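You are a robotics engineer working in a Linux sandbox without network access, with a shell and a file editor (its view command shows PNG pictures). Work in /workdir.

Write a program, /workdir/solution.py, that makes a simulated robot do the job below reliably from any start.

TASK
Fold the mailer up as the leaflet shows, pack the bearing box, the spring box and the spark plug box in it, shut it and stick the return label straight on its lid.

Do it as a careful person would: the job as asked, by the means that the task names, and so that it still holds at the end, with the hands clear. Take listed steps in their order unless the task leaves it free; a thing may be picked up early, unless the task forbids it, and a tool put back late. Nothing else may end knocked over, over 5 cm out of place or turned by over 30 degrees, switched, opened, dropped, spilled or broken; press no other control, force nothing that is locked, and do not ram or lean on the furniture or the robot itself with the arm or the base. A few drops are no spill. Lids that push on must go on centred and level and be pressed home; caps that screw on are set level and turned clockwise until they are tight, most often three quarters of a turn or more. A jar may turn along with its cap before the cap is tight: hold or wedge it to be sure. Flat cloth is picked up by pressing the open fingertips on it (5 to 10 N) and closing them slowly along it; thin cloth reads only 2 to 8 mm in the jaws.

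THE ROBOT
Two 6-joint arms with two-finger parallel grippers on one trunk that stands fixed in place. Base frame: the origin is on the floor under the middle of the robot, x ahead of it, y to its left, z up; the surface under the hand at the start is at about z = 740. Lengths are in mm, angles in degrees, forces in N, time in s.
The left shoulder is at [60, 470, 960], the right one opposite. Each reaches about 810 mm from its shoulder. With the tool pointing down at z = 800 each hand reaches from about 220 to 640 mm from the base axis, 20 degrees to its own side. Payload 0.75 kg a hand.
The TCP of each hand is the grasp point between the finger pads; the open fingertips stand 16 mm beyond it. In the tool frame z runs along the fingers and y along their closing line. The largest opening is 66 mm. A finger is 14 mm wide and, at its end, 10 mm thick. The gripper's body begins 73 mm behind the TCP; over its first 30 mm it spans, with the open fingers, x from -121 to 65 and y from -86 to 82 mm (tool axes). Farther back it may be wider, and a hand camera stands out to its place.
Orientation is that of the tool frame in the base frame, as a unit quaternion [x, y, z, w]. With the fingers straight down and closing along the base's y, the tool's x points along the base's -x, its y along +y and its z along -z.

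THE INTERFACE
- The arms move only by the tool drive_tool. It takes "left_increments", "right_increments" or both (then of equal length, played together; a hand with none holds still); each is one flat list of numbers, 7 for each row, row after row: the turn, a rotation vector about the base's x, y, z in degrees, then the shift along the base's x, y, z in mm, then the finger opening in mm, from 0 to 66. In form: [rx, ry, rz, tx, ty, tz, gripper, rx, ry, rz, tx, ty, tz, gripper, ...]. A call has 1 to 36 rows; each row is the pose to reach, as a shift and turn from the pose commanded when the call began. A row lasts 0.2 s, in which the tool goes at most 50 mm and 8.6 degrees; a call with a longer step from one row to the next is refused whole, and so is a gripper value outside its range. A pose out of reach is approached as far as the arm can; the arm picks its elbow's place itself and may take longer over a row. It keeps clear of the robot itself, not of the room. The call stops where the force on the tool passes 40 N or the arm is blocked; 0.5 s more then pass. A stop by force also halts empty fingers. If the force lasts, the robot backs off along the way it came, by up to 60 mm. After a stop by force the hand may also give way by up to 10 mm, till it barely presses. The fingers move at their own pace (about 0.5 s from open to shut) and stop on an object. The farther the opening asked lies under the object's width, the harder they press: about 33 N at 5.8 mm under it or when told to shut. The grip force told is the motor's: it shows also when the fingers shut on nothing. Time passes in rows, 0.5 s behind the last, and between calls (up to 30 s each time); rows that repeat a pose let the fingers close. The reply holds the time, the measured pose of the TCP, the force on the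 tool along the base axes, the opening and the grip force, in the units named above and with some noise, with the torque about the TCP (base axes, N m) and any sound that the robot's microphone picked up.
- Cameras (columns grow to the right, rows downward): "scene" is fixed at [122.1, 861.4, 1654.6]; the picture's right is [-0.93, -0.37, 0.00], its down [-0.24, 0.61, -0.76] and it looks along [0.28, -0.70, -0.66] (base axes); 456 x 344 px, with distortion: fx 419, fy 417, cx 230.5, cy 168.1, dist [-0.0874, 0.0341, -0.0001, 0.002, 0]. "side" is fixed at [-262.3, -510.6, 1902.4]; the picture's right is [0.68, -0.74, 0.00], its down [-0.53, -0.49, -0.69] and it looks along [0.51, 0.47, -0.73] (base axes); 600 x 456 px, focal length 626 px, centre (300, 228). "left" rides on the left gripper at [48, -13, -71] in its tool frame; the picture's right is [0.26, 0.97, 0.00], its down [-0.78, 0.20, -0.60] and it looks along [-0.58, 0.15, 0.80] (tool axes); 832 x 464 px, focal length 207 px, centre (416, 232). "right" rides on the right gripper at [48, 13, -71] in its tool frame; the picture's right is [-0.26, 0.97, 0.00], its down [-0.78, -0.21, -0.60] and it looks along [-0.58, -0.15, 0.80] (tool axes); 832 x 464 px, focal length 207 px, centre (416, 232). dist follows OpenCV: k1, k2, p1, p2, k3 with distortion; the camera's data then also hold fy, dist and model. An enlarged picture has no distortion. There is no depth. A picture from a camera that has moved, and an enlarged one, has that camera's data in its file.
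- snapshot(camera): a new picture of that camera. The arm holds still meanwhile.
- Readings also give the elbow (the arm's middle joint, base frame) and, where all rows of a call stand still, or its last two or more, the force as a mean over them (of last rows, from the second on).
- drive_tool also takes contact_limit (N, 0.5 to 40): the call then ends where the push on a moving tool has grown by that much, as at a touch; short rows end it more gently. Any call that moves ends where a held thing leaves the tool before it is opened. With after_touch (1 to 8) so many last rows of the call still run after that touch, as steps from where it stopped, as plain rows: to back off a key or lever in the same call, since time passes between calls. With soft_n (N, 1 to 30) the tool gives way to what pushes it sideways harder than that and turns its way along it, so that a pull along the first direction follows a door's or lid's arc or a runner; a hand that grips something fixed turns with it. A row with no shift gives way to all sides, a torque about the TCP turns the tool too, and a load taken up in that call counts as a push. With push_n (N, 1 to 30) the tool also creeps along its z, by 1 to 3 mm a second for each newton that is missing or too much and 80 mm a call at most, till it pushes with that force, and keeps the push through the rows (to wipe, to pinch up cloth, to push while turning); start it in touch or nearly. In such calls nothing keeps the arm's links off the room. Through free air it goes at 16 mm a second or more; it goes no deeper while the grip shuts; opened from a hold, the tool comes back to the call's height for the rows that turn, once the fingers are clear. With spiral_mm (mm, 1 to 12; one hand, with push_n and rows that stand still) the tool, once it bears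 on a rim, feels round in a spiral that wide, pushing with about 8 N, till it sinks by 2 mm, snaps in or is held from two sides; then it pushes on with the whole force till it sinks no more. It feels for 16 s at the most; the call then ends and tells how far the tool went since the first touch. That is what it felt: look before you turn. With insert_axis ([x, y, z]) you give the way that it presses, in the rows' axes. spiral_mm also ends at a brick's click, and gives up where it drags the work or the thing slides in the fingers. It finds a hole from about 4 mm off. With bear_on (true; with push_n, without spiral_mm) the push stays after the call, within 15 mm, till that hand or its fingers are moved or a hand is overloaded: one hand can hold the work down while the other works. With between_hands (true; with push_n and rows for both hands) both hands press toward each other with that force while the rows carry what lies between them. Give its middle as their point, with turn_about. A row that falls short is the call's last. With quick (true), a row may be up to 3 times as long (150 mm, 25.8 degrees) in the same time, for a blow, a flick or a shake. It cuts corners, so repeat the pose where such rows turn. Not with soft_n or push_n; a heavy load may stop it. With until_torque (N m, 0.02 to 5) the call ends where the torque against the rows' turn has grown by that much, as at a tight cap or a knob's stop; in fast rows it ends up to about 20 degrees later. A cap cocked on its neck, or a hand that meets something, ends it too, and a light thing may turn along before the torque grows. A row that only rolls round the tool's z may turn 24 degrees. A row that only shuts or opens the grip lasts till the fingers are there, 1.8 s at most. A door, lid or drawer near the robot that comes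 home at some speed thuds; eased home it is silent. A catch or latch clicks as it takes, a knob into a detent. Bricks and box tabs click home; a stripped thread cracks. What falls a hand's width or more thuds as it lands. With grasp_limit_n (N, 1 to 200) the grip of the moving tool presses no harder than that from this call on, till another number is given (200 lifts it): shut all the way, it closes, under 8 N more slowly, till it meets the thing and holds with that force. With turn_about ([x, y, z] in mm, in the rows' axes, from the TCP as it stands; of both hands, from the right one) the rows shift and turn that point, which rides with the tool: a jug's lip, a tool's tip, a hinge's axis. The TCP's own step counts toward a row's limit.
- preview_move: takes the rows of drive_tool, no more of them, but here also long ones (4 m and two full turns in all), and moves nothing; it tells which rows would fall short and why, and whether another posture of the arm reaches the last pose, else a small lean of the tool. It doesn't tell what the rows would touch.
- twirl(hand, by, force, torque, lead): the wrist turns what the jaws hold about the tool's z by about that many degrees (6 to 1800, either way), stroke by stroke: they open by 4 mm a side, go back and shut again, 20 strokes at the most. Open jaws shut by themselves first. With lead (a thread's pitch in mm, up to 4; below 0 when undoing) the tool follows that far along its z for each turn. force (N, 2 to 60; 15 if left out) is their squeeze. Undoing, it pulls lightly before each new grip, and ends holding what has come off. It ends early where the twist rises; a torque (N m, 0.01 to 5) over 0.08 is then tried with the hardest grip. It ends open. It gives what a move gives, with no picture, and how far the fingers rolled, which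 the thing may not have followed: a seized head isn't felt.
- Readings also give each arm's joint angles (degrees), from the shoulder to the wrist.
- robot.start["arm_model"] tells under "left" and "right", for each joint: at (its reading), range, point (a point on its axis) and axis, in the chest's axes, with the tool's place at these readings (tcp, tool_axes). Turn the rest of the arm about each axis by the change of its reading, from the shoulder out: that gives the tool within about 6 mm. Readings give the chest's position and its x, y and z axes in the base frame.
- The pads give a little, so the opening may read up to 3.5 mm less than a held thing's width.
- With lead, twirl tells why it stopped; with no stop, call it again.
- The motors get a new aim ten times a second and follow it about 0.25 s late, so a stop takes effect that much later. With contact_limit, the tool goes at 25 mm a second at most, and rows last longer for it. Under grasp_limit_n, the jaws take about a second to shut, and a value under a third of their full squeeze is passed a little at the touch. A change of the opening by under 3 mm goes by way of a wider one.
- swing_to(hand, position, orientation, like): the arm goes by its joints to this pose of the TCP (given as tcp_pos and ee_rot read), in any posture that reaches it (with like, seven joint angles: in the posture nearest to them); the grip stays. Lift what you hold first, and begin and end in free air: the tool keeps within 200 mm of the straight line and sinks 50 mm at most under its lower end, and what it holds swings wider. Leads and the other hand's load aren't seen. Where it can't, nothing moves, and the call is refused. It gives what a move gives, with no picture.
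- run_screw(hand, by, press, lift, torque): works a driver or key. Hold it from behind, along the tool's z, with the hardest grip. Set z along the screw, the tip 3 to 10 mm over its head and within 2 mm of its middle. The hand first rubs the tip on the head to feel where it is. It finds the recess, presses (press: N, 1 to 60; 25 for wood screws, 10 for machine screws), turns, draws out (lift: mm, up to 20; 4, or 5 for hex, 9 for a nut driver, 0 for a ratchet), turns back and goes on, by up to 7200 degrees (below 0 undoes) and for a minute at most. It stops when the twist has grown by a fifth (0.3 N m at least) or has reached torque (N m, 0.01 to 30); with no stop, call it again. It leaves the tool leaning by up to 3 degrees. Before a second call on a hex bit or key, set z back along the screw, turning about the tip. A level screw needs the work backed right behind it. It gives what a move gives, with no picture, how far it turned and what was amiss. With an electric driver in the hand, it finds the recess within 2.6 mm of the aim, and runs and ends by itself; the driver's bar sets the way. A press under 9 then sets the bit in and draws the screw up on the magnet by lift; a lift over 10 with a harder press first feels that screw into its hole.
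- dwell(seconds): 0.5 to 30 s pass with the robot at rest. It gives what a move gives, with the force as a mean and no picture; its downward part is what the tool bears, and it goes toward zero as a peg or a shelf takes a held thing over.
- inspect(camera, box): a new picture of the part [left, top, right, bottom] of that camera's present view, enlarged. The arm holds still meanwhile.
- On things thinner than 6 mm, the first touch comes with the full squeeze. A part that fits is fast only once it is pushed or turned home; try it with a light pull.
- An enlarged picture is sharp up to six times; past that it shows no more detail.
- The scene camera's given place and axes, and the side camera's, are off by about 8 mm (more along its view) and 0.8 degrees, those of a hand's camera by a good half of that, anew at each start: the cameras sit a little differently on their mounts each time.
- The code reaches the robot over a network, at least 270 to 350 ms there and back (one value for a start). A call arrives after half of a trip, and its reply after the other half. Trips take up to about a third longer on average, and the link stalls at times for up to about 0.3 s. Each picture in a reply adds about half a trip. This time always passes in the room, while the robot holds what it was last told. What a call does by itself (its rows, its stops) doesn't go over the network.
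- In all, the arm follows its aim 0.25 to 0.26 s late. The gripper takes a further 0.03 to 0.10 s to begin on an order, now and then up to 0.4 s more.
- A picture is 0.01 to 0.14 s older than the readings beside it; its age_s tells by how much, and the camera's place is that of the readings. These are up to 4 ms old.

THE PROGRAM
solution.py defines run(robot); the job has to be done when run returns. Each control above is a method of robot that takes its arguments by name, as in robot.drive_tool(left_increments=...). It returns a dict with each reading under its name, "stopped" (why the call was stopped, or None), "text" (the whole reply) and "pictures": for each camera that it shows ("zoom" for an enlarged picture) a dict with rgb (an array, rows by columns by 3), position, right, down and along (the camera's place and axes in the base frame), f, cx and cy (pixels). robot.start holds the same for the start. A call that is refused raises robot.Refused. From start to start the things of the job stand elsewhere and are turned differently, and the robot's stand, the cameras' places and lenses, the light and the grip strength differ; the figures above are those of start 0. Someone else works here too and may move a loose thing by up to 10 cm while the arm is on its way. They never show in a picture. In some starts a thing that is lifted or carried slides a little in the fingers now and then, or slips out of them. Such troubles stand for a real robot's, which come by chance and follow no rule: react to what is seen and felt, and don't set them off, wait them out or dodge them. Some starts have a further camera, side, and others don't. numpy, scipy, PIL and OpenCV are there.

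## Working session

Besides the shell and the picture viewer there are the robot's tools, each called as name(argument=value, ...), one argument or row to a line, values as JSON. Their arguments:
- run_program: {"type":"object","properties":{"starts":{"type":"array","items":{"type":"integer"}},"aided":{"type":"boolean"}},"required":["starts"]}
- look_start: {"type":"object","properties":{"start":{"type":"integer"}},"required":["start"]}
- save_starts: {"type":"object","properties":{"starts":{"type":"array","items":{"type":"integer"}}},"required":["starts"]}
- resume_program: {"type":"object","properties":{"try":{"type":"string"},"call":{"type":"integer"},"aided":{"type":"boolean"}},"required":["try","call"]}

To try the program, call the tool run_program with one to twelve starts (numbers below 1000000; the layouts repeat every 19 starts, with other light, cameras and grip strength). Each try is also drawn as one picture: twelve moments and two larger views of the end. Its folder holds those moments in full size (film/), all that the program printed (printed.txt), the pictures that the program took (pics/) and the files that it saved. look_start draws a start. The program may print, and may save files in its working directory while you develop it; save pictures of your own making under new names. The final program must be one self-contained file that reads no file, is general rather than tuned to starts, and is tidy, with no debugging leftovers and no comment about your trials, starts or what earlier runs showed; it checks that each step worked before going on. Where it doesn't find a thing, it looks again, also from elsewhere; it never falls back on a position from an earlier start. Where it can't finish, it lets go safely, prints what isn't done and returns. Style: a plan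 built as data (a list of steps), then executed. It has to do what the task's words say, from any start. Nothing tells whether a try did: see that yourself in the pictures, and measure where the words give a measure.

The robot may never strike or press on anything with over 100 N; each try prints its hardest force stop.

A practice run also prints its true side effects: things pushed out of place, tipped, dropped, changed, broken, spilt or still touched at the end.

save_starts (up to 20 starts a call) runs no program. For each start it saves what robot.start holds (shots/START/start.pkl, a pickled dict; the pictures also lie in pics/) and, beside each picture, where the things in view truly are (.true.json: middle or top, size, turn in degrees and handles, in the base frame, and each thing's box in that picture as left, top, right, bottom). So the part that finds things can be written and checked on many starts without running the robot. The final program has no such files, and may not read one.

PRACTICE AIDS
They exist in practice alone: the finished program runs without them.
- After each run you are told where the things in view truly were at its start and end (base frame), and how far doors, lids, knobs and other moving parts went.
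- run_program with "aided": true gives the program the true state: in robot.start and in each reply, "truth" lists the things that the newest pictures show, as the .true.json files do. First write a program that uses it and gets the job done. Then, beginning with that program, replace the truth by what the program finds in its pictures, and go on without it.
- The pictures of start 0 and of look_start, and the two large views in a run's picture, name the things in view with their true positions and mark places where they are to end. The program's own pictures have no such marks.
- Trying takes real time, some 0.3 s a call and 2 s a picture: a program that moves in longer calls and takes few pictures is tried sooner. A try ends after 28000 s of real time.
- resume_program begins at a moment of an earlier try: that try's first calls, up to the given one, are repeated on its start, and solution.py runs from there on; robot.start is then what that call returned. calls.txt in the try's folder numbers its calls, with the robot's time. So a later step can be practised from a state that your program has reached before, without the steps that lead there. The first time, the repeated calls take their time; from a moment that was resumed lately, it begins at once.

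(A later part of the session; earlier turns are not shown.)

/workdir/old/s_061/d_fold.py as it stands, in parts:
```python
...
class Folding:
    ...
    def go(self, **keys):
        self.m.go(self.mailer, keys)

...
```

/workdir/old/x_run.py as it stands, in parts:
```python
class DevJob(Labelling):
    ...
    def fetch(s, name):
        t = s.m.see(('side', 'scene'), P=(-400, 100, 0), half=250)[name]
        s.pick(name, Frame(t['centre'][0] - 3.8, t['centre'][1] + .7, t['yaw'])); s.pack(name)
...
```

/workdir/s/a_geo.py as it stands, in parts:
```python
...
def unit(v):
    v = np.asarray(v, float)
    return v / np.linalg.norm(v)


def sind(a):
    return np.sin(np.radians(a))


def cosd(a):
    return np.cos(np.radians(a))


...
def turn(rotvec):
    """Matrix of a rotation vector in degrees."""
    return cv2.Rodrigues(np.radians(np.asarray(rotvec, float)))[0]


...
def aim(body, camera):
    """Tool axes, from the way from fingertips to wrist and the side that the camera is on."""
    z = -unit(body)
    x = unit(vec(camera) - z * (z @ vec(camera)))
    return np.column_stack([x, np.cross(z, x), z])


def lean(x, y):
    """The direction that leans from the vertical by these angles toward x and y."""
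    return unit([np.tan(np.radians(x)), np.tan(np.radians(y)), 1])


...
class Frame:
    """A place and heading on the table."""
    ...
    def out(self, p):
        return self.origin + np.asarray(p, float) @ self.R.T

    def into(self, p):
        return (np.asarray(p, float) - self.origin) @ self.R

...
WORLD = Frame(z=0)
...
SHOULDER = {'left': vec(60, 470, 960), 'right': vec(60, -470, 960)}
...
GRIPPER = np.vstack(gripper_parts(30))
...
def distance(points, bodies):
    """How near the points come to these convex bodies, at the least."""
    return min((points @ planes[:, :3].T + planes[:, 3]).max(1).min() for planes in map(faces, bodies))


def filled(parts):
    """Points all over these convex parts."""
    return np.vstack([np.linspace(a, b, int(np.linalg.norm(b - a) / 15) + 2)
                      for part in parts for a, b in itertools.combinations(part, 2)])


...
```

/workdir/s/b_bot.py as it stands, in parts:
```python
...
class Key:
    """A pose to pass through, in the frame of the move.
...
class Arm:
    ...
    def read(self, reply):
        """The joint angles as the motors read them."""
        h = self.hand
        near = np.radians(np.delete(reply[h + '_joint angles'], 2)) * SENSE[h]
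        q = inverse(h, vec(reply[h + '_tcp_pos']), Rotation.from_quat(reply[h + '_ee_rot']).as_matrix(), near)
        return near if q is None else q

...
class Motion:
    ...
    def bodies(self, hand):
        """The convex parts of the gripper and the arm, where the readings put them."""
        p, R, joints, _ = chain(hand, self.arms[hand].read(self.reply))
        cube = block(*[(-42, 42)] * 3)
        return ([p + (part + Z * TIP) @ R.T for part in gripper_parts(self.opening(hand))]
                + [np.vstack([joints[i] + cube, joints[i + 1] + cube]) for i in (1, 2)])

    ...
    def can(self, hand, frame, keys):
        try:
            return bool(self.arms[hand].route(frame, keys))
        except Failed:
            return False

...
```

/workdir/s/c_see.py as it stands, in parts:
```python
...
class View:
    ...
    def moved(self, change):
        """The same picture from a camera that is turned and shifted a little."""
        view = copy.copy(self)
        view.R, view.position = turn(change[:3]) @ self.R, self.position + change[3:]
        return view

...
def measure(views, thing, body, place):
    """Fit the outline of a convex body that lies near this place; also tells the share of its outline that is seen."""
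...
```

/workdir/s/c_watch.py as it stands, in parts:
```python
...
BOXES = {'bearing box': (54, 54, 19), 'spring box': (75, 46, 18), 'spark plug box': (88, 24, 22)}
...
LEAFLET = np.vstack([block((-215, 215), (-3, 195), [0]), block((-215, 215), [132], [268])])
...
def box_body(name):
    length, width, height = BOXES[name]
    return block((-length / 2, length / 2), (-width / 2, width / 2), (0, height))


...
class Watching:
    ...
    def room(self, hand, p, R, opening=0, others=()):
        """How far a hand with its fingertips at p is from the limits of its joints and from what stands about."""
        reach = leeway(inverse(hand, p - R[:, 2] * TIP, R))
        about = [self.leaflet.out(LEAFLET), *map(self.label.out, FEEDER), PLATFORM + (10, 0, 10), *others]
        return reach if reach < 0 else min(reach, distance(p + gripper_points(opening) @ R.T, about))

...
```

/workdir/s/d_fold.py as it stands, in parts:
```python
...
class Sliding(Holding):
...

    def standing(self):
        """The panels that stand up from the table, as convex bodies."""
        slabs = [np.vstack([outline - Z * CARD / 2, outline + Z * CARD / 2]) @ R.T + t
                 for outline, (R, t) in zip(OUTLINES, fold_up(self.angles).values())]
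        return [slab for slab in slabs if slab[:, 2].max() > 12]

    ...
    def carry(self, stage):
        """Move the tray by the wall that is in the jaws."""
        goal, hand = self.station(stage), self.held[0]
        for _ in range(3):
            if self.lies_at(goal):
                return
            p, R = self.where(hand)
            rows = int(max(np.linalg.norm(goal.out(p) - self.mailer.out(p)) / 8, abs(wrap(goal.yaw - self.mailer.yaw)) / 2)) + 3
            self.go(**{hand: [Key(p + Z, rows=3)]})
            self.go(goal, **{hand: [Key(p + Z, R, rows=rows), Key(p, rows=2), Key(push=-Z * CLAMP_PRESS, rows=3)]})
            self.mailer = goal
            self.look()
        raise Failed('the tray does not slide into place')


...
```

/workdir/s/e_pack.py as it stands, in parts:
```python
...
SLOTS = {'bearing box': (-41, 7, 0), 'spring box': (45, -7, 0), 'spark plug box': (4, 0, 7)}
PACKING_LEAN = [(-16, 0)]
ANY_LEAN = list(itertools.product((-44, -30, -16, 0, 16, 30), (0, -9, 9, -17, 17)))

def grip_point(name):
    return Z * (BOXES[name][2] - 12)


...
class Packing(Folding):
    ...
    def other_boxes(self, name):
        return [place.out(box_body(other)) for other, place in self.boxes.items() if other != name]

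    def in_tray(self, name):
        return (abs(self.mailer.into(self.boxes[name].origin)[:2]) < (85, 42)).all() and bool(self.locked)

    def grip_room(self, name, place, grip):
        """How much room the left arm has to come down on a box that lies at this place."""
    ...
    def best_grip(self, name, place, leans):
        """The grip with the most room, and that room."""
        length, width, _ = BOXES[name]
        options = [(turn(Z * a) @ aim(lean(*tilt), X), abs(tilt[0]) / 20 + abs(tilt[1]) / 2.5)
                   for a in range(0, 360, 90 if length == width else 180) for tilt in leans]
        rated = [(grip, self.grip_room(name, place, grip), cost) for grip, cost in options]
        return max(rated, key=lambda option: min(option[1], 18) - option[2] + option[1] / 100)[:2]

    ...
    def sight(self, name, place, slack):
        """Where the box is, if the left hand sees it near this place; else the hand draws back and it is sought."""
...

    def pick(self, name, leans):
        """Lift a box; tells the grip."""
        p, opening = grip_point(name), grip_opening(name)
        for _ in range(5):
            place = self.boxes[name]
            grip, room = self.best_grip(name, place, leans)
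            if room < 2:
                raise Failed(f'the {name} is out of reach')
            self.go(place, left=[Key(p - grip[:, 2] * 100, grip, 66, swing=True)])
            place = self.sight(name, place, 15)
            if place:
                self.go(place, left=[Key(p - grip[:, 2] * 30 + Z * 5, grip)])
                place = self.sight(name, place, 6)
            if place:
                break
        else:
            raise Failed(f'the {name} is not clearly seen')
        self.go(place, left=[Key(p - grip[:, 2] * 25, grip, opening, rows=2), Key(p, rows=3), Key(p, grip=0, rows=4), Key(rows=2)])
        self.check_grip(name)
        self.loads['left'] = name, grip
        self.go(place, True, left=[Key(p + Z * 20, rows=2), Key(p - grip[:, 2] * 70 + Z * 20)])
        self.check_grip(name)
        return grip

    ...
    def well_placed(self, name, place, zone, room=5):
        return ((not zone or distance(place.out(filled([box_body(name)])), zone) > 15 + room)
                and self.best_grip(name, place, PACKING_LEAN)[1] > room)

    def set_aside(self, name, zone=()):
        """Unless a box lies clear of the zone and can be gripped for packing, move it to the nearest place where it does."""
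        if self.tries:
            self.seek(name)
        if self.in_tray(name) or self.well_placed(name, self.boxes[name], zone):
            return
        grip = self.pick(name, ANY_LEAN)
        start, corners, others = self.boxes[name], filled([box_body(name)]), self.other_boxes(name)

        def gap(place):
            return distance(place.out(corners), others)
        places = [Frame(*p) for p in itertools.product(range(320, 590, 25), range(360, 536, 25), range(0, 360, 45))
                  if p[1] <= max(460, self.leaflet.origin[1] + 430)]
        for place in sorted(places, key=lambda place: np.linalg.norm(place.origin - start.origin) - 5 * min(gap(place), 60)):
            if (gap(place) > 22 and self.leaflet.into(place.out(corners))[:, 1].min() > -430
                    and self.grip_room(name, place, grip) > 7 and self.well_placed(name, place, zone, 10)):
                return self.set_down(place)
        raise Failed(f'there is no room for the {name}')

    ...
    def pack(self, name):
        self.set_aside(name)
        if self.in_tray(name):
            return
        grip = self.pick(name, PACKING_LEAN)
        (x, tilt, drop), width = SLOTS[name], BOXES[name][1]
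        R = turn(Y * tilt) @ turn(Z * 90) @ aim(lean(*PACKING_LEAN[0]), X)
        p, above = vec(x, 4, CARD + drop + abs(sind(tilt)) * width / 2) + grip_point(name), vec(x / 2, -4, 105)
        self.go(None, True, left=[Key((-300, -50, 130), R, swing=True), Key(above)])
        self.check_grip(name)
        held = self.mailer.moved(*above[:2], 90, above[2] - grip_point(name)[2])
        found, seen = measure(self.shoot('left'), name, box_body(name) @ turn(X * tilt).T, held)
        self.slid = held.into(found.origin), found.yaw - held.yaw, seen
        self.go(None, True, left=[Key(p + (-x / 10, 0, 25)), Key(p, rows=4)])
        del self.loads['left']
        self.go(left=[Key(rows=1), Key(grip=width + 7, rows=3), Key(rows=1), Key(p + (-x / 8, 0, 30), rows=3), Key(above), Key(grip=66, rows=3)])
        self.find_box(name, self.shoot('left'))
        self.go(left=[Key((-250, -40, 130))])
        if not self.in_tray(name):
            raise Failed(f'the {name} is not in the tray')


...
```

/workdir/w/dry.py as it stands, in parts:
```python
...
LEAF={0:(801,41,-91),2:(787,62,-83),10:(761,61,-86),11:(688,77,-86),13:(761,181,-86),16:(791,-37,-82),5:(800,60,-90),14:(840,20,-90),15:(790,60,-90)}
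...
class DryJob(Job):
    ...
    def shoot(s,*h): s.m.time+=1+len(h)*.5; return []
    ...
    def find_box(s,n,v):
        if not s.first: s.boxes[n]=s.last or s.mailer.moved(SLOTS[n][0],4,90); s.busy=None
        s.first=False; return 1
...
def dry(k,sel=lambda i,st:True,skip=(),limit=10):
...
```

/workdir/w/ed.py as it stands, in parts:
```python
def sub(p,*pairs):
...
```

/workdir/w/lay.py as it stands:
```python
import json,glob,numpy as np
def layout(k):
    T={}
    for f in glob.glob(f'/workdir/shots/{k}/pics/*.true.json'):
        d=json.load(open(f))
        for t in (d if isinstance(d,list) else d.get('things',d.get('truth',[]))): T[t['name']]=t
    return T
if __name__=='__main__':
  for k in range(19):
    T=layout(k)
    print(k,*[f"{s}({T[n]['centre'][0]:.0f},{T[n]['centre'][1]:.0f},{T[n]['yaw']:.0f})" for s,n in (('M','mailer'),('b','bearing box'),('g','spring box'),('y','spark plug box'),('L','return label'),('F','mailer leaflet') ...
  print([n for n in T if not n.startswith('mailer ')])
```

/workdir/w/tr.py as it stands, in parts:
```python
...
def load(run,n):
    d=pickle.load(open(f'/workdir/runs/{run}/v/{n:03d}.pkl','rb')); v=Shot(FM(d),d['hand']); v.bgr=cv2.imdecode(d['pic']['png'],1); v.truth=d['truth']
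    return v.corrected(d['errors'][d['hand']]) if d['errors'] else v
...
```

```bash
cd /workdir
cat w/dry.py; cat s/x_dry.py | head -110; cat w/env.sh; cat w/t3.py
```

```text
import glob
for f in sorted(glob.glob('/workdir/s/[a-w]_*.py'))+['/workdir/s/x_dry.py']: exec(open(f).read())
LEAF={0:(801,41,-91),2:(787,62,-83),10:(761,61,-86),11:(688,77,-86),13:(761,181,-86),16:(791,-37,-82),5:(800,60,-90),14:(840,20,-90),15:(790,60,-90)}
_k=Flap.key
def _key(s,a,*x,**k):
    r=_k(s,a,*x,**k); r.a={'back' if 'wing' in s.panel else s.panel:a}; return r
Flap.key=_key
def _wrap(cls,name,f):
    g=getattr(cls,name)
    def w(s,*x,**k):
        r=g(s,*x,**k); r.a=f(*x); return r
    setattr(cls,name,w)
_wrap(Folding,'bear',lambda p,a,*x:dict(a))
_wrap(Folding,'side_key',lambda h,o,t,i,*x:{f'{h} outer':o,f'{h} top':t,f'{h} inner':i})
_wrap(Shutting,'tuck_key',lambda l,t,*x:{'lid':l,'tuck':t})
_wrap(Shutting,'lid_key',lambda l,*x:{'lid':l,'tuck':90})
RES={'lift the lid end':{'back':5.5},'raise the back wall':{'back':42},'lift the front edge':{'front':11},'raise the front wall':{'front':50},'fold the back wall up':{'back':84},'fold the front wall up':{'front':86},
 'stand the back wall upright':{'back':88},'crease the tuck':{'tuck':50},'shut the lid':{'lid':90,'tuck':90}}
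for h in HANDS: RES.update({f'fold the {h} front ear in':{f'{h} front ear':92},f'fold the {h} back ear in':{f'{h} back ear':92,'back':78},f'raise the {h} side':{},f'lift the {h} side flap':{f'{h} top':5,f'{h} inner':11},f'roll the {h} side over and lock it':{f'{h} {n}':90 for n in('outer','top','inner')},f'fold the {h} wing in':{f'{h} wing':93}})
class DryJob(Job):
    TRIES=1
    def __init__(s,k):
        Job.__init__(s,DryMotion()); s.m.job=s; T=layout(k); F=lambda n,z=TABLE:Frame(*T[n]['centre'][:2],T[n]['yaw'],z)
        s.mailer=F('mailer'); s.label=F('return label',815); s.boxes={n:F(n) for n in BOXES}; s.leaflet=Frame(*LEAF.get(k,(765,60,-90))).moved(y=-96); s.live={}; s.busy=None; s.drags=0; s.moved=0
    def shoot(s,*h): s.m.time+=1+len(h)*.5; return []
    def track(s,b,d):
        s.angles.update(b); s.live={}; return True
    def sight(s,n,p,k): s.first=False; return p
    def find_label(s,v): pass
    def grips(s,n): return True
    def survey(s): s.errors=True
    def sight_label(s,v,*a): return None if v is s.views else np.zeros(3)
    def drag(s,g): s.drags+=1; Job.drag(s,g)
    def pick(s,n,l): s.busy=n; s.first=True; s.moved+=len(l)>1; return Job.pick(s,n,l)
    def go(s,frame=None,*a,**k): s.last=frame; Job.go(s,frame,*a,**k)
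    def find_box(s,n,v):
        if not s.first: s.boxes[n]=s.last or s.mailer.moved(SLOTS[n][0],4,90); s.busy=None
        s.first=False; return 1
def measure(v,n,b,p): return p,1
def dry(k,sel=lambda i,st:True,skip=(),limit=10):
    j=DryJob(k)
    for i,st in enumerate(make_plan()):
        if i==0: j.errors=True; continue
        st.tries=1; j.step=st; j.m.limit=limit if sel(i,st) else -99; t=j.m.time
        try: j.perform(st)
        except Failed as e: print(k,i,'FAILED',st.what,e); return j
        r=j.m.report(skip)
        if r: print(k,i,st.what,'|',r)
    print(k,'time',round(j.m.time),'drags',j.drags,'staged',j.moved,[j.station(n).origin[:2].astype(int).tolist() for n in('back','front','ears','tray')])
    return j
def search_best(f,x0,sd,n=400,seed=0):
    r=np.random.default_rng(seed)
    def val(x):
        d=f(x)
        return -1e3 if d is None else -4*np.log(np.exp(-np.clip(list(d.values()),-40,60)/4).sum())
    x=vec(x0); v=val(x); s=1.
    for i in range(n):
        y=x+r.normal(size=len(x))*sd*s*(r.random(len(x))<.6); w=val(y)
        if w>v: x,v=y,w
        s=max(.12,1-i/n)
    d=f(x); print(x.round(0),round(v,1),[(k,round(c)) for k,c in sorted(d.items(),key=lambda i:i[1])[:6]] if d else None); return x
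# offline checker
import pickle,sys
sys.path.insert(0,'/workdir/w')
from lay import layout
np.set_printoptions(precision=1, suppress=True, linewidth=200)
SAMP={n:pave(p[3],6) for n,p in PANELS.items()}
_G={}
PN=['fing','fing','rail','cube','d405','wrist']
def gmodel(g):
    g=round(g/4)*4
    if g not in _G:
        out=[]
        for V in gripper_parts(g):
            H=ConvexHull(V); E={tuple(sorted((s[i],s[i-1]))) for s in H.simplices for i in range(3)}
            P=np.array([V[a]+(V[b]-V[a])*t for a,b in E for t in np.linspace(0,1,int(np.linalg.norm(V[a]-V[b])/14)+2)])
            out.append((np.unique(H.equations.round(5),axis=0),P,V))
        _G[g]=out
    return _G[g]
def dd(P,E): return (P@E[:,:3].T+E[:,3]).max(1).min()
def clear(state,M,angles,obst={},moving=HANDS):
    out={}; placed=fold_up(angles); W={}
    cards={n:M.out(SAMP[n]@R.T+t) for n,(R,t) in placed.items()}
    for h,(q,g) in state.items():
        p,R,pts,_=chain(h,q); p=p+R[:,2]*TIP; W[h]=(p,R,gmodel(g),pts); out[h,'joint','limit']=leeway(q)
    for h,(p,R,G,pts) in W.items():
        loc={n:(P-p)@R for n,P in cards.items()}
        for (E,P,V),pn in zip(G,PN):
            def put(k,d): out[h,pn,k]=min(d,out.get((h,pn,k),1e9))
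            c=V.mean(0); r=np.linalg.norm(V-c,axis=1).max()+25
            for n,L in loc.items():
                if pn=='fing' and cards[n][:,2].max()<TABLE+4: continue
                L=L[((L-c)**2).sum(1)<r*r]
                if len(L): put(n,dd(L,E)-1.5)
            Q=p+P@R.T
            if pn!='fing': put('table',Q[:,2].min()-TABLE)
            if h in moving:
                for n,E2 in obst.items(): put(n,dd(Q,E2))
            if h=='left' and 'right' in W:
                p2,R2,G2,pts2=W['right']
                if np.linalg.norm(p2-p)>420: continue
                L=(Q-p2)@R2
                for (E2,P2,V2),pn2 in zip(G2,PN):
                    put('R'+pn2,max(dd(L,E2),-99)); put('R'+pn2,dd((p2+P2@R2.T-p)@R,E))
        F=pts[2]+(pts[3]-pts[2])*np.linspace(0,1,8)[:,None]
        out[h,'arm','platform']=np.maximum(F[:,0]-178,F[:,2]-836).min()-42
    return out
def picture(state,M,angles,s=.75):
    views=[(X,-Y,Z),(X,-Z,-Y),(Y,-Z,X)]; ims=[]
    for k,(a,b,d) in enumerate(views):
        im=np.full((int((480 if k==0 else 330)*s),int(620*s),3),255,np.uint8); o=np.array([310,300 if k<2 else 300])*s
        items=[(p[3]@R.T+t,(90,150,200)) for (n,p),(R,t) in zip(PANELS.items(),fold_up(angles).values())]
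        items.append((M.into(block((100,178),(-300,400),(773,836))),(200,200,200)))
        for h,(q,g) in state.items():
            p,R=forward(h,q); p=p+R[:,2]*TIP
            items+=[(M.into(p+V@R.T),(90,200,90) if h=='left' else (220,140,110)) for V in gripper_parts(g)]
        for P,c in sorted(items,key=lambda i:(i[0]@d).mean()):
            uv=(np.c_[P@a,P@b]*s+o).astype(np.int32)
            if c!=(90,150,200): uv=cv2.convexHull(uv)
            ov=im.copy(); cv2.fillPoly(ov,[uv],c); im=cv2.addWeighted(ov,.55,im,.45,0); cv2.polylines(im,[uv],True,(0,0,0),1)
        ims.append(im)
    return np.vstack(ims)
class Rb:
    class Refused(Exception): pass
class DryMotion(Motion):
    "angles follow the keys that carry them (key.a)"
    def __init__(s):
        s.heard='click'; s.arms={h:Arm(h) for h in HANDS}; s.time=0; s.shots=[]; s.limit=10; s.robot=Rb; s.worst={}; s.stride=2; s.open={'left':0,'right':0}
        for h,a in s.arms.items():
            k=gaze(h,*FAR_EYES[0]); a.q=inverse(h,k.p-k.R[:,2]*TIP,k.R); a.push=np.zeros(3); a.grip=66
    def go(s,frame,keys,carrying=False):
        routes={}; marks={}
        for h,ks in keys.items():
            a=s.arms[h]; st=a.q,a.push,a.grip; rows=[]
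            try:
              for i,k in enumerate(ks):
                r=a.route(frame,ks[i:],count=1); a.q,a.push,a.grip=r[-1]; rows+=r
                if hasattr(k,'a') and not k.swing: marks[len(rows)-1]=k.a
            finally: a.q,a.push,a.grip=st
            routes[h]=rows
        n=max(map(len,routes.values())); J=s.job
        obst=dict(leaflet=J.leaflet.out(LEAFLET),feeder=J.label.out(FEEDER[0]),label=J.label.out(FEEDER[1]),platform=PLATFORM,**{b.split()[0]:F.out(box_body(b)) for b,F in J.boxes.items() if b!=J.busy}); obst={k:faces(v) for k,v in obst.items()}
        A=dict(J.angles); A.update(J.live)
        for i in range(n):
            for h,r in routes.items(): a=s.arms[h]; a.q,a.push,a.grip=r[min(i,len(r)-1)]
            if marks and i>=min(marks): J.live.update({m:np.interp(i,list(marks),[v.get(m,bend_of(m,A)) for v in marks.values()]) for m in marks[min(marks)]}); A.update(J.live)
            st={h:(a.q,a.grip) for h,a in s.arms.items()}
            if J.step.action==Job.carry and frame is not J.mailer and J.held and frame.origin[2]==TABLE and not keys[h][0].swing and len(keys)==1 and J.held[0] in keys:
                p,R=s.arms[J.held[0]].tips(); k=keys[J.held[0]][0]; Rm=R@k.R.T; o=p-Rm@k.p; M=Frame(o[0],o[1],np.degrees(np.arctan2(Rm[1,0],Rm[0,0])))
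            else: M=J.mailer
            if s.limit>-50 and (i%s.stride==0 or i==n-1):
                for k,d in clear(st,M,A,obst,routes).items():
                    if d<s.worst.get(k,(s.limit+8*(k[2]=='platform'),))[0]: s.worst[k]=(d,len(s.shots),i)
        s.time+=n*.2+.9; s.shots.append((st,J.mailer,A))
    def report(s,skip=()):
        w=[(k,v) for k,v in sorted(s.worst.items(),key=lambda x:x[1][0]) if not any(f(k) for f in skip)]; s.worst={}
        return ' '.join(f"{k[0][0]}.{k[1]}/{k[2].replace('right ','r').replace('left ','l')}={d:.0f}#{g}@{i}" for k,(d,g,i) in w[:7])
    def measured(s,h): return s.arms[h].tips()
    def opening(s,h): return s.open[h]
    def verify(s,h): pass
    def wait(s,t): s.time+=t
    def draw(s,idx,f='/workdir/w/a.png'): cv2.imwrite(f,np.hstack([picture(*s.shots[i]) for i in idx]))
(OMP_NUM_THREADS=1 python3 w/t3.py env 0 1 2 3 4 5 6 7 8 9 > w/o1.txt 2>&1 &  OMP_NUM_THREADS=1 python3 w/t3.py env 10 11 12 13 14 15 16 17 18 > w/o2.txt 2>&1; wait); cat w/o1.txt w/o2.txt | grep -v "pack the spark plug box | l.fing/[bs][a-z]*=-\?[012]#[0-9@]* l.fing/[bs][a-z]*=-\?[012]#[0-9@]*$" | grep -v "front [a-z]* | r.rail/platform=\(9\|1.\)#[0-9@]*$"
exec(open('/workdir/w/dry.py').read())
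if sys.argv[1]=='env':
    SAMP={n:p[:1] for n,p in SAMP.items()}
    for k in sys.argv[2:]: j=dry(int(k),skip=[lambda k:k[2] in PANELS or k[2]=='table' or k[2][0]=='R' or k[1:]==('fing','label')],limit=6)
else: j=dry(int(sys.argv[1]),lambda i,s:str(i) in sys.argv[2:])
```

```bash
cd /workdir; python3 w/lay.py; python3 - <<'EOF'
import pickle,glob
for f in sorted(glob.glob('runs/07[02]_start*/state1.pkl')):
    S=pickle.load(open(f,'rb'))['job']; k=int(f.split('start')[1].split('/')[0]); print(k%19,[round(v) for v in S['leaflet'][1:4]])
EOF
cat > w/t11.py <<'EOF'
exec(open('/workdir/w/dry.py').read())
import time
LEAF.update({})
for k in range(19):
    j=DryJob(k); out=[]
    for n in BOXES:
        r=[j.best_grip(n,j.boxes[n],L)[1] for L in (PACKING_LEAN,list(itertools.product((-44,-30,-16,0,16,30),(0,))),list(itertools.product((-44,-30,-16,0,16,30),(0,-9,9))),ANY_LEAN)]
        out.append(f"{n[:6]} {np.round(r).astype(int)}")
    print(k,*out)
EOF
time python3 w/t11.py
```

```text
0 M(374,-22,-84) b(595,392,-48) g(424,280,48) y(605,232,101) L(554,-312,-120)
1 M(310,23,-80) b(428,274,-46) g(553,358,2) y(565,244,173) L(598,-316,-78)
2 M(342,-66,-107) b(541,364,-149) g(575,189,-44) y(460,235,104) L(635,-400,-129)
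3 M(281,66,-81) b(438,456,-156) g(596,275,117) y(418,329,-141) L(402,-305,-61)
4 M(346,52,-113) b(511,381,169) g(602,274,-28) y(310,335,-79) L(436,-357,-66)
5 M(465,20,106) b(551,372,-24) g(332,302,6) y(670,286,-102) L(440,-383,-73)
6 M(350,54,-74) b(527,413,84) g(377,371,9) y(436,281,-114) L(469,-239,-91)
7 M(341,-58,-72) b(378,350,80) g(603,205,-155) y(318,221,16) L(500,-309,-90)
8 M(330,39,-86) b(405,373,-7) g(446,529,155) y(294,346,39) L(451,-312,-82)
9 M(279,47,-91) b(337,500,116) g(511,237,-91) y(479,423,7) L(451,-361,-86)
10 M(357,-96,-59) b(501,156,104) g(437,379,136) y(444,259,20) L(602,-296,-93)
11 M(246,-76,-119) b(331,279,108) g(352,372,-70) y(444,228,161) L(454,-435,-50)
12 M(317,3,-93) b(303,391,-157) g(586,172,45) y(491,305,15) L(517,-401,-120)
13 M(329,16,-89) b(503,439,165) g(468,249,-161) y(594,366,-113) L(452,-254,-103)
14 M(368,41,-100) b(742,273,-8) g(505,355,-138) y(387,374,79) L(590,-357,-81)
15 M(443,-13,72) b(290,376,149) g(511,294,-65) y(377,242,160) L(596,-289,-100)
16 M(350,-137,-94) b(463,213,100) g(658,266,122) y(309,340,-133) L(480,-356,-91)
17 M(353,51,-76) b(294,352,91) g(506,366,135) y(387,300,-41) L(576,-278,-108)
18 M(283,-32,-73) b(305,370,-114) g(391,259,-121) y(497,241,178) L(314,-453,-83)
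['mailer', 'bearing box', 'spring box', 'spark plug box', 'return label']
1 [664, 126, -84]
2 [696, 50, -84]
4 [736, 42, -92]
5 [764, 62, -94]
7 [704, 86, -92]
9 [672, 6, -86]
10 [672, 62, -86]
11 [592, 70, -86]
12 [700, 22, -88]
13 [668, 186, -86]
14 [772, -2, -88]
16 [696, -54, -82]
0 bearin [25 18 18 18] spring [38 38 38 38] spark  [12 15 15 15]
1 bearin [38 38 38 38] spring [18 25 25 25] spark  [19 25 25 25]
2 bearin [32 27 27 27] spring [16 19 19 19] spark  [36 32 32 32]
3 bearin [44 42 42 42] spring [19 19 19 19] spark  [44 35 35 35]
4 bearin [30 32 32 32] spring [ 6 21 21 21] spark  [38 33 33 33]
5 bearin [26 25 25 25] spring [42 49 49 49] spark  [-1 -1 -1  9]
6 bearin [29 30 30 30] spring [28 33 33 33] spark  [35 34 34 34]
7 bearin [46 47 47 47] spring [11 14 19 19] spark  [40 45 45 45]
8 bearin [36 44 44 44] spring [45 41 41 41] spark  [26 32 32 32]
9 bearin [47 42 42 42] spring [27 24 24 24] spark  [28 37 37 37]
10 bearin [25 18 18 18] spring [45 41 41 41] spark  [34 26 26 26]
11 bearin [20 25 25 25] spring [41 33 33 33] spark  [23 33 33 33]
12 bearin [47 37 37 37] spring [ 3  3 13 18] spark  [37 32 32 32]
13 bearin [34 34 34 34] spring [35 31 31 31] spark  [19 19 19 19]
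14 bearin [-1  5  5  5] spring [35 32 32 32] spark  [32 27 27 27]
15 bearin [46 29 29 29] spring [33 28 28 28] spark  [33 41 41 41]
16 bearin [34 29 29 29] spring [ 5 14 14 14] spark  [47 41 41 41]
17 bearin [18 25 25 25] spring [37 32 32 32] spark  [36 33 33 33]
18 bearin [47 39 39 39] spring [16 19 19 19] spark  [28 27 27 27]
real	3m27.066s
user	3m16.433s
sys	0m1.451s
```

```bash
cd /workdir; sed -n '/== 1 /,/== 4 /p' runs/070_start33/log.txt | cut -c1-150 | head -40; echo; sed -n '/== 3 /,/== 4 /p' runs/070_start24/log.txt | cut -c1-150; cat > w/t11.py <<'EOF'
exec(open('/workdir/w/dry.py').read())
for k,n in ((14,'bearing box'),(5,'spark plug box'),(12,'spring box'),(16,'spring box'),(4,'spring box'),(7,'spring box')):
    j=DryJob(k)
    for a in range(0,360,90 if n[0]=='b' else 180):
        print(k,n,a,[round(j.grip_room(n,j.boxes[n],turn(Z*a)@aim(lean(t,0),X))) for t in (-44,-37,-30,-16,0,16,30,40)])
for t in (-44,-37,-30,30,40,50): print(t,(GRIPPER@aim(lean(t,0),X).T)[16*2:,2].min())
EOF
python3 w/t11.py
```

```text
== 1 t87 move the bearing box out of the way
        t96 l[-201,-91,245] e[0,2,0] g66 F4 r[221,-14,246] e[-1,1,1] g66 F7
    look[20, 21]  [374.8  38.8 259.6]   ERR [-0.4  0.6  0. ] 
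        t105 l[-70,-1,79] e[0,-1,0] g66 F7
    box [21, 22] bearing box [752.8 268.   -7.8] 1.0 [11. -5.] 0 z [740.0, 759.0] tilt 0
        t109 l[-21,0,34] e[0,0,1] g66 F11
    box [22, 23] bearing box [751.9 267.7  82.2] 1.0 [10. -5.] 0 z [740.0, 759.0] tilt 0
        t114 l[1,-1,10] e[1,-1,3] g53 F6
        t116 l[-48,-1,75] e[1,-1,-2] g53 F11
        t137 l[0,1,10] e[0,1,2] g53 F9
        t140 l[-68,0,78] e[1,0,-1] g66 F7
    box [23, 24] bearing box [574.  459.8  45.2] 1.0 [11. -5.] 0 z [740.0, 759.0] tilt 0
== 2 t141 move the spring box out of the way
        t154 l[-201,-93,245] e[1,0,0] g66 F7 r[218,-13,246] e[-3,2,1] g66 F2
    look[25, 26]  [374.9  38.8 259.6]   ERR [-0.2  0.5 -0. ] 
        t163 l[0,1,107] e[0,1,1] g66 F8
    box [26, 27] spring box [514.  350.2  41.9] 1.0 [ 9. -5.] 0 z [740.0, 758.0] tilt 0
        t167 l[1,0,41] e[1,0,0] g66 F3
    box [27, 28] spring box [513.5 350.   42.1] 1.0 [ 8. -5.] 0 z [740.0, 758.0] tilt 0
        t173 l[0,0,6] e[0,0,0] g45 F6
        t175 l[0,-1,94] e[0,-1,-2] g45 F5
        t182 l[1,-1,7] e[1,-1,0] g45 F3
        t185 l[0,-2,106] e[0,-2,0] g66 F4
    box [28, 29] spring box [521.2 361.3 135.4] 1.0 [ 9. -5.] 0 z [740.0, 758.0] tilt 0
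== 3 t186 move the spark plug box out of the way
        t191 l[-201,-91,245] e[0,2,0] g66 F6 r[218,-13,245] e[-4,2,0] g66 F1
    look[30, 31]  [374.9  38.8 259.6]   ERR [-0.3  0.6  0. ] 
        t199 l[-1,-1,112] e[-1,-1,2] g66 F6
    box [31, 32] spark plug box [396.9 373.9  79.6] 0.26 [10. -0.] 1 z [740.0, 762.0] tilt 0
        t203 l[395,373,899] e[1,1,-1] g66 F4
        t207 l[443,325,1069] e[0,-1,0] g66 F6 r[442,-326,1069] e[0,0,0] g66 F9
        t217 l[479,297,976] e[1,0,0] g66 F7 r[336,-223,1007] e[0,2,0] g66 F5
        t232 l[334,124,973] e[0,-1,0] g66 F6
    box [36, 37] spark plug box [395.2 372.3  78.2] 0.42 [ 8. -2.] -1 z [740.0, 762.0] tilt 0
        t245 l[1,-1,110] e[1,-1,0] g66 F4
    box [37, 38] spark plug box [397.2 377.9  78.8] 0.39 [10.  4.] 0 z [740.0, 762.0] tilt 0
        t249 l[396,374,900] e[1,1,0] g66 F4
        t254 l[443,326,1069] e[1,0,0] g66 F9 r[443,-326,1069] e[0,0,0] g66 F9
        t264 l[478,296,977] e[1,0,2] g66 F7 r[336,-223,1006] e[0,1,0] g66 F4
        t279 l[333,124,973] e[0,0,0] g66 F7

== 3 t130 move the spark plug box out of the way
        t136 l[223,-7,242] e[1,1,-3] g66 F5 r[-189,110,246] e[2,-3,1] g66 F1
    look[25, 26]  [460.5  25.9 106.3]   ERR [-0. -0.  0.] 
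        t144 l[1,28,107] e[1,-1,1] g66 F11
    box [26, 27] spark plug box [662.8 293.1  78.8] 1.0 [-6.  7.] 1 z [740.0, 762.0] tilt 0
        t147 l[1,10,43] e[1,1,-1] g66 F11
    box [27, 28] spark plug box [662.4 293.   78.8] 1.0 [-7.  7.] 1 z [740.0, 762.0] tilt 0
        t153 l[1,-1,11] e[1,-1,1] g26 F12
        t155 l[-1,19,95] e[-1,-1,-2] g24 F14
        t161 l[0,-1,14] e[0,-1,3] g24 F6
        t164 l[-1,29,106] e[-1,0,1] g66 F9
    box [28, 29] spark plug box [572.1 486.4 135.4] 0.85 [-9.  6.] 1 z [740.0, 762.0] tilt 0
== 4 t166 lay the blank square
14 bearing box 0 [5, 3, -1, -1, -1, -1, -1, -1]
14 bearing box 90 [-1, -1, -1, -1, -1, -1, -1, -1]
14 bearing box 180 [-1, -1, -1, -1, -1, -1, -1, 5]
14 bearing box 270 [-1, -1, -1, -1, -1, -1, -1, -1]
5 spark plug box 0 [-1, -1, -1, -1, -1, -1, -1, -1]
5 spark plug box 180 [-1, -1, -1, -1, -1, -1, -1, -1]
12 spring box 0 [0, 2, 3, 3, -1, -1, -1, -1]
12 spring box 180 [-1, -1, -1, -1, -1, 3, 3, 1]
16 spring box 0 [-1, -1, -1, -1, -1, 5, 12, 14]
16 spring box 180 [14, 14, 12, 5, -1, -1, -1, -1]
4 spring box 0 [-4, 3, 15, 6, 3, -1, -1, -1]
4 spring box 180 [-1, -1, -1, -1, 0, 21, 24, 6]
7 spring box 0 [-1, -1, -1, -1, -1, 11, 14, 15]
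7 spring box 180 [14, 15, 14, 11, -1, -1, -1, -1]
-44 -10.681003190996245
-37 8.64120422342603
-30 27.834591186012734
30 37.014083110323966
40 19.10608687707153
50 0.6175618622057197
```

```bash
cd /workdir; mkdir -p old/s_072; cp s/*.py old/s_072/; cat w/ed.py; python3 - <<'EOF'
exec(open('w/ed.py').read())
sub('d_fold.py',
'''    def standing(self):
        """The panels that stand up from the table, as convex bodies."""''','''    def standing(self, height=12):
        """The panels that stand this high over the table, as convex bodies."""''',
'slab[:, 2].max() > 12]','slab[:, 2].max() > height]')
sub('e_pack.py',
'''PACKING_LEAN = [(-16, 0)]
ANY_LEAN = list(itertools.product((-44, -30, -16, 0, 16, 30), (0, -9, 9, -17, 17)))''',
'''PACKING_LEAN, ANY_LEAN = [-16], [-33, -16, 0, 16, 30]''',
'''        options = [(turn(Z * a) @ aim(lean(*tilt), X), abs(tilt[0]) / 20 + abs(tilt[1]) / 2.5)
''','''        options = [(turn(Z * a) @ aim(lean(tilt, 0), X), abs(tilt) / 20)
''',
'''    def pick(self, name, leans):''','''    def fetch(self, name):
        """Draw a box that is hard to grip to a better place, under one fingertip."""
        start, corners, others = self.boxes[name], filled([box_body(name)]), self.other_boxes(name)
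        about = [*others, self.leaflet.out(LEAFLET), *map(self.mailer.out, self.standing(0))]
        inward, top, options = unit((SHOULDER['left'] - start.origin) * (1, 1, 0)), Z * (BOXES[name][2] + 3), []
        for way, far in itertools.product(map(polar, range(90, 271, 30)), (45, 80)):
            places = [Frame(*(start.origin + way * d)[:2], start.yaw) for d in np.linspace(12, far, 5)]
            if min(distance(place.out(corners), about) for place in places) > 6:
                options += [(self.best_grip(name, places[-1], ANY_LEAN)[1], way, far)]
        for _, way, far in sorted(options, key=lambda option: -option[0]):
            for R in (aim(inward * sind(tilt) + Z * cosd(tilt), inward) for tilt in (20, 32, 44)):
                p = start.origin + top - way * 5
                marks = [p - R[:, 2] * 100, p, p + way * far, p + way * far - R[:, 2] * 100]
                if (min(self.room('left', mark, R, 0, others) for mark in marks) > 6
                        and self.m.can('left', WORLD, [Key(marks[0], R, swing=True), *map(Key, marks)])):
                    return self.draw(name, p - start.origin, R, way, far)

    def draw(self, name, p, R, way, far):
        self.go(WORLD, left=[Key(self.boxes[name].origin + p - R[:, 2] * 100, R, 66, swing=True)])
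        place = self.sight(name, self.boxes[name], 15)
        if place:
            p, pull = place.origin + p, way * 4 - Z * 7
            self.go(WORLD, left=[Key(p + Z * 12, grip=0), Key(p, rows=2), Key(p, push=-Z * 7, rows=3), Key(push=pull, rows=2),
                                 Key(p + way * far, push=pull, rows=far // 5), Key(rows=3), Key(p + way * far + Z * 15),
                                 Key(p + way * far - R[:, 2] * 100, grip=66)])
            self.find_box(name, self.shoot('left'))

    def pick(self, name, leans):''',
'''        if self.in_tray(name) or self.well_placed(name, self.boxes[name], zone):
            return
        grip = self.pick(name, ANY_LEAN)''','''        for _ in range(3):
            if not self.in_tray(name) and self.best_grip(name, self.boxes[name], ANY_LEAN)[1] < 8:
                self.fetch(name)
        if self.in_tray(name) or self.well_placed(name, self.boxes[name], zone):
            return
        grip = self.pick(name, ANY_LEAN)''',
'''        grip = self.pick(name, PACKING_LEAN)
''','''        self.pick(name, PACKING_LEAN)
''',
"aim(lean(*PACKING_LEAN[0]), X)","aim(lean(PACKING_LEAN[0], 0), X)",
'''        held = self.mailer.moved(*above[:2], 90, above[2] - grip_point(name)[2])
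        found, seen = measure(self.shoot('left'), name, box_body(name) @ turn(X * tilt).T, held)
        self.slid = held.into(found.origin), found.yaw - held.yaw, seen
''','''        held = self.mailer.moved(*above[:2], 90, above[2] - grip_point(name)[2])
        found, seen = measure(self.shoot('left'), name, box_body(name) @ turn(X * tilt).T, held)
        self.slid = held.into(found.origin), found.yaw - held.yaw, seen
''')
EOF
grep -h "slid" runs/070_start*/log.txt | head -40; grep -n "def measure" -A32 s/c_see.py
```

```text
def sub(p,*pairs):
    p='/workdir/s/'+p; s=open(p).read()
    for a,b in zip(pairs[::2],pairs[1::2]):
        if isinstance(a,tuple):
            i=s.index(a[0]); j=s.index(a[1],i) if a[1] else len(s); s=s[:i]+b+s[j:]
        else:
            assert a in s,a; s=s.replace(a,b)
    open(p,'w').write(s)
    slid (array([-1.4,  1.5,  0. ]), np.float64(-0.05957663412241532), np.float64(0.5909090909090909))
    slid (array([-4.1,  0.1,  0. ]), np.float64(-0.11676857360585302), np.float64(0.6818181818181818))
    slid (array([0.5, 0.4, 0. ]), np.float64(0.27026003723332614), np.float64(0.3787878787878788))
    slid (array([-3.4, -0.7,  0. ]), np.float64(-0.3163250549786656), np.float64(0.5681818181818182))
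    slid (array([-0.1, -1.1,  0. ]), np.float64(0.09828113160366936), np.float64(0.6590909090909091))
    slid (array([0.1, 0.2, 0. ]), np.float64(-0.3560771589942924), np.float64(0.4318181818181818))
    slid (array([-3.3,  1.7,  0. ]), np.float64(-0.0826292839761813), np.float64(0.5681818181818182))
    slid (array([-0.6,  2.9,  0. ]), np.float64(0.2691385984870245), np.float64(0.11363636363636363))
    slid None
    slid None
    slid None
    slid None
    slid (array([-3.8, -0.8,  0. ]), np.float64(0.16305552772534782), np.float64(0.2727272727272727))
    slid None
    slid None
    slid (array([ 0.5, -0.3,  0. ]), np.float64(0.17087317830138327), np.float64(0.4090909090909091))
    slid (array([ 0.9, -0.5,  0. ]), np.float64(-0.03590948575020203), np.float64(0.4318181818181818))
    slid (array([-2.1,  1. ,  0. ]), np.float64(0.1410403531699962), np.float64(0.3409090909090909))
    slid (array([ 0. , -0.2,  0. ]), np.float64(-0.042207343798803976), np.float64(0.20454545454545456))
    slid (array([-0.6,  1.1,  0. ]), np.float64(-1.344145959134841), np.float64(0.6060606060606061))
    slid (array([-0.5,  1.5,  0. ]), np.float64(0.27163969538266075), np.float64(0.0))
    slid (array([-0.2, -1.5,  0. ]), np.float64(2.0458379703526286), np.float64(0.06818181818181818))
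    slid (array([-0.7, -1.2,  0. ]), np.float64(-0.01227906498713649), np.float64(0.30303030303030304))
    slid (array([-0.7,  0.6,  0. ]), np.float64(-0.1404137455071961), np.float64(0.24242424242424243))
    slid (array([-0.8, -4.2,  0. ]), np.float64(7.959174767260246), np.float64(0.045454545454545456))
    slid (array([-2.5,  0.2,  0. ]), np.float64(-0.18360156191291355), np.float64(0.45454545454545453))
    slid (array([-1.3,  1.1,  0. ]), np.float64(-0.28859836618654366), np.float64(0.5454545454545454))
    slid (array([2.4, 0.5, 0. ]), np.float64(-0.04174209256175265), np.float64(0.6363636363636364))
    slid (array([-0. ,  2.8,  0. ]), np.float64(-0.06608908813115733), np.float64(0.2727272727272727))
    slid (array([-0.7,  2.2,  0. ]), np.float64(-0.1995923495993035), np.float64(0.6818181818181818))
    slid (array([-0.7,  0.2,  0. ]), np.float64(0.41455097843490507), np.float64(0.6363636363636364))
    slid None
    slid None
    slid None
    slid None
110:def measure(views, thing, body, place):
111-    """Fit the outline of a convex body that lies near this place; also tells the share of its outline that is seen."""
112-    for reach in (12, 8, 5, 4):
113-        edges, steps = [], np.linspace(-reach, reach, 25)
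114-        for view in views:
115-            ring = ConvexHull(view.project(place.out(body))).vertices
116-            points = np.vstack([np.linspace(a, b, 13)[1:-1] for a, b in zip(body[ring], body[np.roll(ring, -1)])])
117-            uv = view.project(place.out(points))
118-            ahead = np.repeat(uv[1::11] - uv[::11], 11, 0)
119-            normal = ahead[:, ::-1] * (1, -1) / np.linalg.norm(ahead, axis=1, keepdims=True)
120-            seen = view.sample(view.like[thing], uv[:, None] + normal[:, None] * steps[:, None])
121-            found = (seen[:, :6].mean(1) > 0.3) & (seen[:, -3:].mean(1) < -0.3)
122-            edges.append((points, uv + normal * seen.mean(1)[:, None] * reach, normal, found))
123-
124-        def errors(x):
125-            return np.concatenate([(((view.project(place.moved(*x[:3]).out(points)) - uv) * normal).sum(1) + x[3]) * found
126-                                   for view, (points, uv, normal, found) in zip(views, edges)] + [x * (0.02, 0.02, 0.02, 0.3)])
127-        fit = least_squares(errors, np.zeros(4), loss='cauchy', f_scale=reach / 6)
128-        place = place.moved(*fit.x[:3])
129-    return place, np.mean((abs(fit.fun[:-4]) < 2) & np.concatenate([e[-1] for e in edges]))
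130-
131-
132-def rectangle(length, width):
133-    return np.array([(x * length / 2, y * width / 2, 0) for x, y in ((-1, -1), (1, -1), (1, 1), (-1, 1))])
134-
135-
136-def grown(outline, margin):
137-    """A convex outline round this one, about `margin` away."""
138-    points = (outline[:, None] + np.array([polar(a) for a in range(0, 360, 30)]) * margin).reshape(-1, 3)
139-    return points[ConvexHull(points[:, :2]).vertices]
140-
141-
142-def make_rim():
```

```bash
cd /workdir; for k in 20 21 24 26 29 32; do echo "--- $k"; sed -n '/== 33/,$p' runs/070_start$k/log.txt | grep "label \|look" | grep -v "==" | tail -4 | cut -c1-190; done
```

```text
--- 20
    label 139 [2.9 0.5 1.2] [363.0, -3.0, 836.0] -88.0 31 place [364.2   2.4 -91.9]
    look[140, 141]  [365.   22.3 -91.9] front=90 back=92 lid=91 tuck=86 lo=90 li=90 lfe=90 lbe=90 lw=96 ro=90 ri=90 rfe=90 rbe=90 rw=94  ERR [-0.6 -1.   0.1] 
    label 142 [ 3.   1.4 -1.1] [365.0, -1.0, 804.0] -93.0 2 place [364.3   2.3 -91.9]
    label 143 [ 3.5  1.6 -1.1] [365.0, -1.0, 804.0] -93.0 2 place [364.3   2.3 -91.9]
--- 21
    label 144 [ 1.3 -0.3 -0.4] [361.0, 0.0, 836.0] -90.0 31 place [363.6   0.8 -91.5]
    look[145, 146]  [363.7  20.7 -91.4] front=88 back=88 lid=97 tuck=80 lo=90 li=90 lfe=90 lbe=90 lw=91 ro=90 ri=90 rfe=90 rbe=90 rw=97  ERR [-0.6 -0.6  0. ] 
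    label 147 [ 1.7  1.9 -3.1] [363.0, 1.0, 804.0] -94.0 2 place [363.2   0.7 -91.4]
    label 148 [ 1.6  3.6 -3. ] [365.0, 1.0, 804.0] -94.0 2 place [363.2   0.7 -91.4]
--- 24
    label 170 [-1.6 -2.2 -0.3] [371.0, 1.0, 842.0] -90.0 23 place [369.6   6.1 -91.6]
    look[171, 172]  [370.2  25.9 -91.6] front=89 back=91 lid=93 tuck=86 lo=90 li=90 lfe=90 lbe=90 lw=92 ro=90 ri=90 rfe=90 rbe=90 rw=97  ERR [ 0.1 -1.4 -0.2] 
    label 173 [4.4 0.8 1.4] [373.0, -3.0, 804.0] -91.0 2 place [369.6   5.9 -91.6]
    label 174 [4.4 0.6 1.4] [373.0, -3.0, 804.0] -91.0 2 place [369.6   5.9 -91.6]
--- 26
    label 156 [1.  3.2 0.5] [362.0, 3.0, 833.0] -88.0 31 place [359.8   3.2 -89.9]
    look[157, 158]  [360.4  23.2 -90.1] front=89 back=87 lid=98 tuck=78 lo=90 li=90 lfe=90 lbe=90 lw=89 ro=90 ri=90 rfe=90 rbe=90 rw=93  ERR [-0.7 -1.4  0.1] rw=-4
    label 159 [ 0.8  4.7 -2.6] [365.0, 5.0, 804.0] -92.0 2 place [360.4   3.2 -90.1]
    label 160 [ 1.1  7.8 -2.6] [367.0, 5.0, 804.0] -92.0 2 place [360.4   3.2 -90.1]
--- 29
    label 141 [-0.8 -1.1 -1.1] [362.0, -3.0, 841.0] -88.0 25 place [367.3   0.4 -90.3]
    look[142, 143]  [367.1  20.5 -90.2] front=88 back=89 lid=96 tuck=81 lo=90 li=90 lfe=90 lbe=90 lw=92 ro=90 ri=90 rfe=90 rbe=90 rw=99  ERR [-0.2 -0.7  0.2] 
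    label 144 [ 2.4  2.3 -1.6] [365.0, -4.0, 804.0] -92.0 2 place [367.1   0.5 -90.2]
    label 145 [ 3.3  3.8 -1.6] [366.0, -5.0, 804.0] -92.0 2 place [367.1   0.5 -90.2]
--- 32
    label 138 [ 0.4  2.3 -0.1] [369.0, 48.0, 834.0] -91.0 30 place [368.1  51.3 -92.6]
    look[139, 140]  [368.8  71.2 -92.6] front=92 back=88 lid=93 tuck=83 lo=90 li=90 lfe=90 lbe=90 lw=92 ro=90 ri=90 rfe=90 rbe=90 rw=94  ERR [-0.7  0.2 -0.1] rw=-4
    label 141 [ 0.9  4.5 -3.1] [371.0, 49.0, 804.0] -96.0 2 place [367.9  51.2 -92.6]
    label 142 [ 1.   6.6 -3.1] [373.0, 49.0, 804.0] -96.0 2 place [367.9  51.2 -92.6]
```

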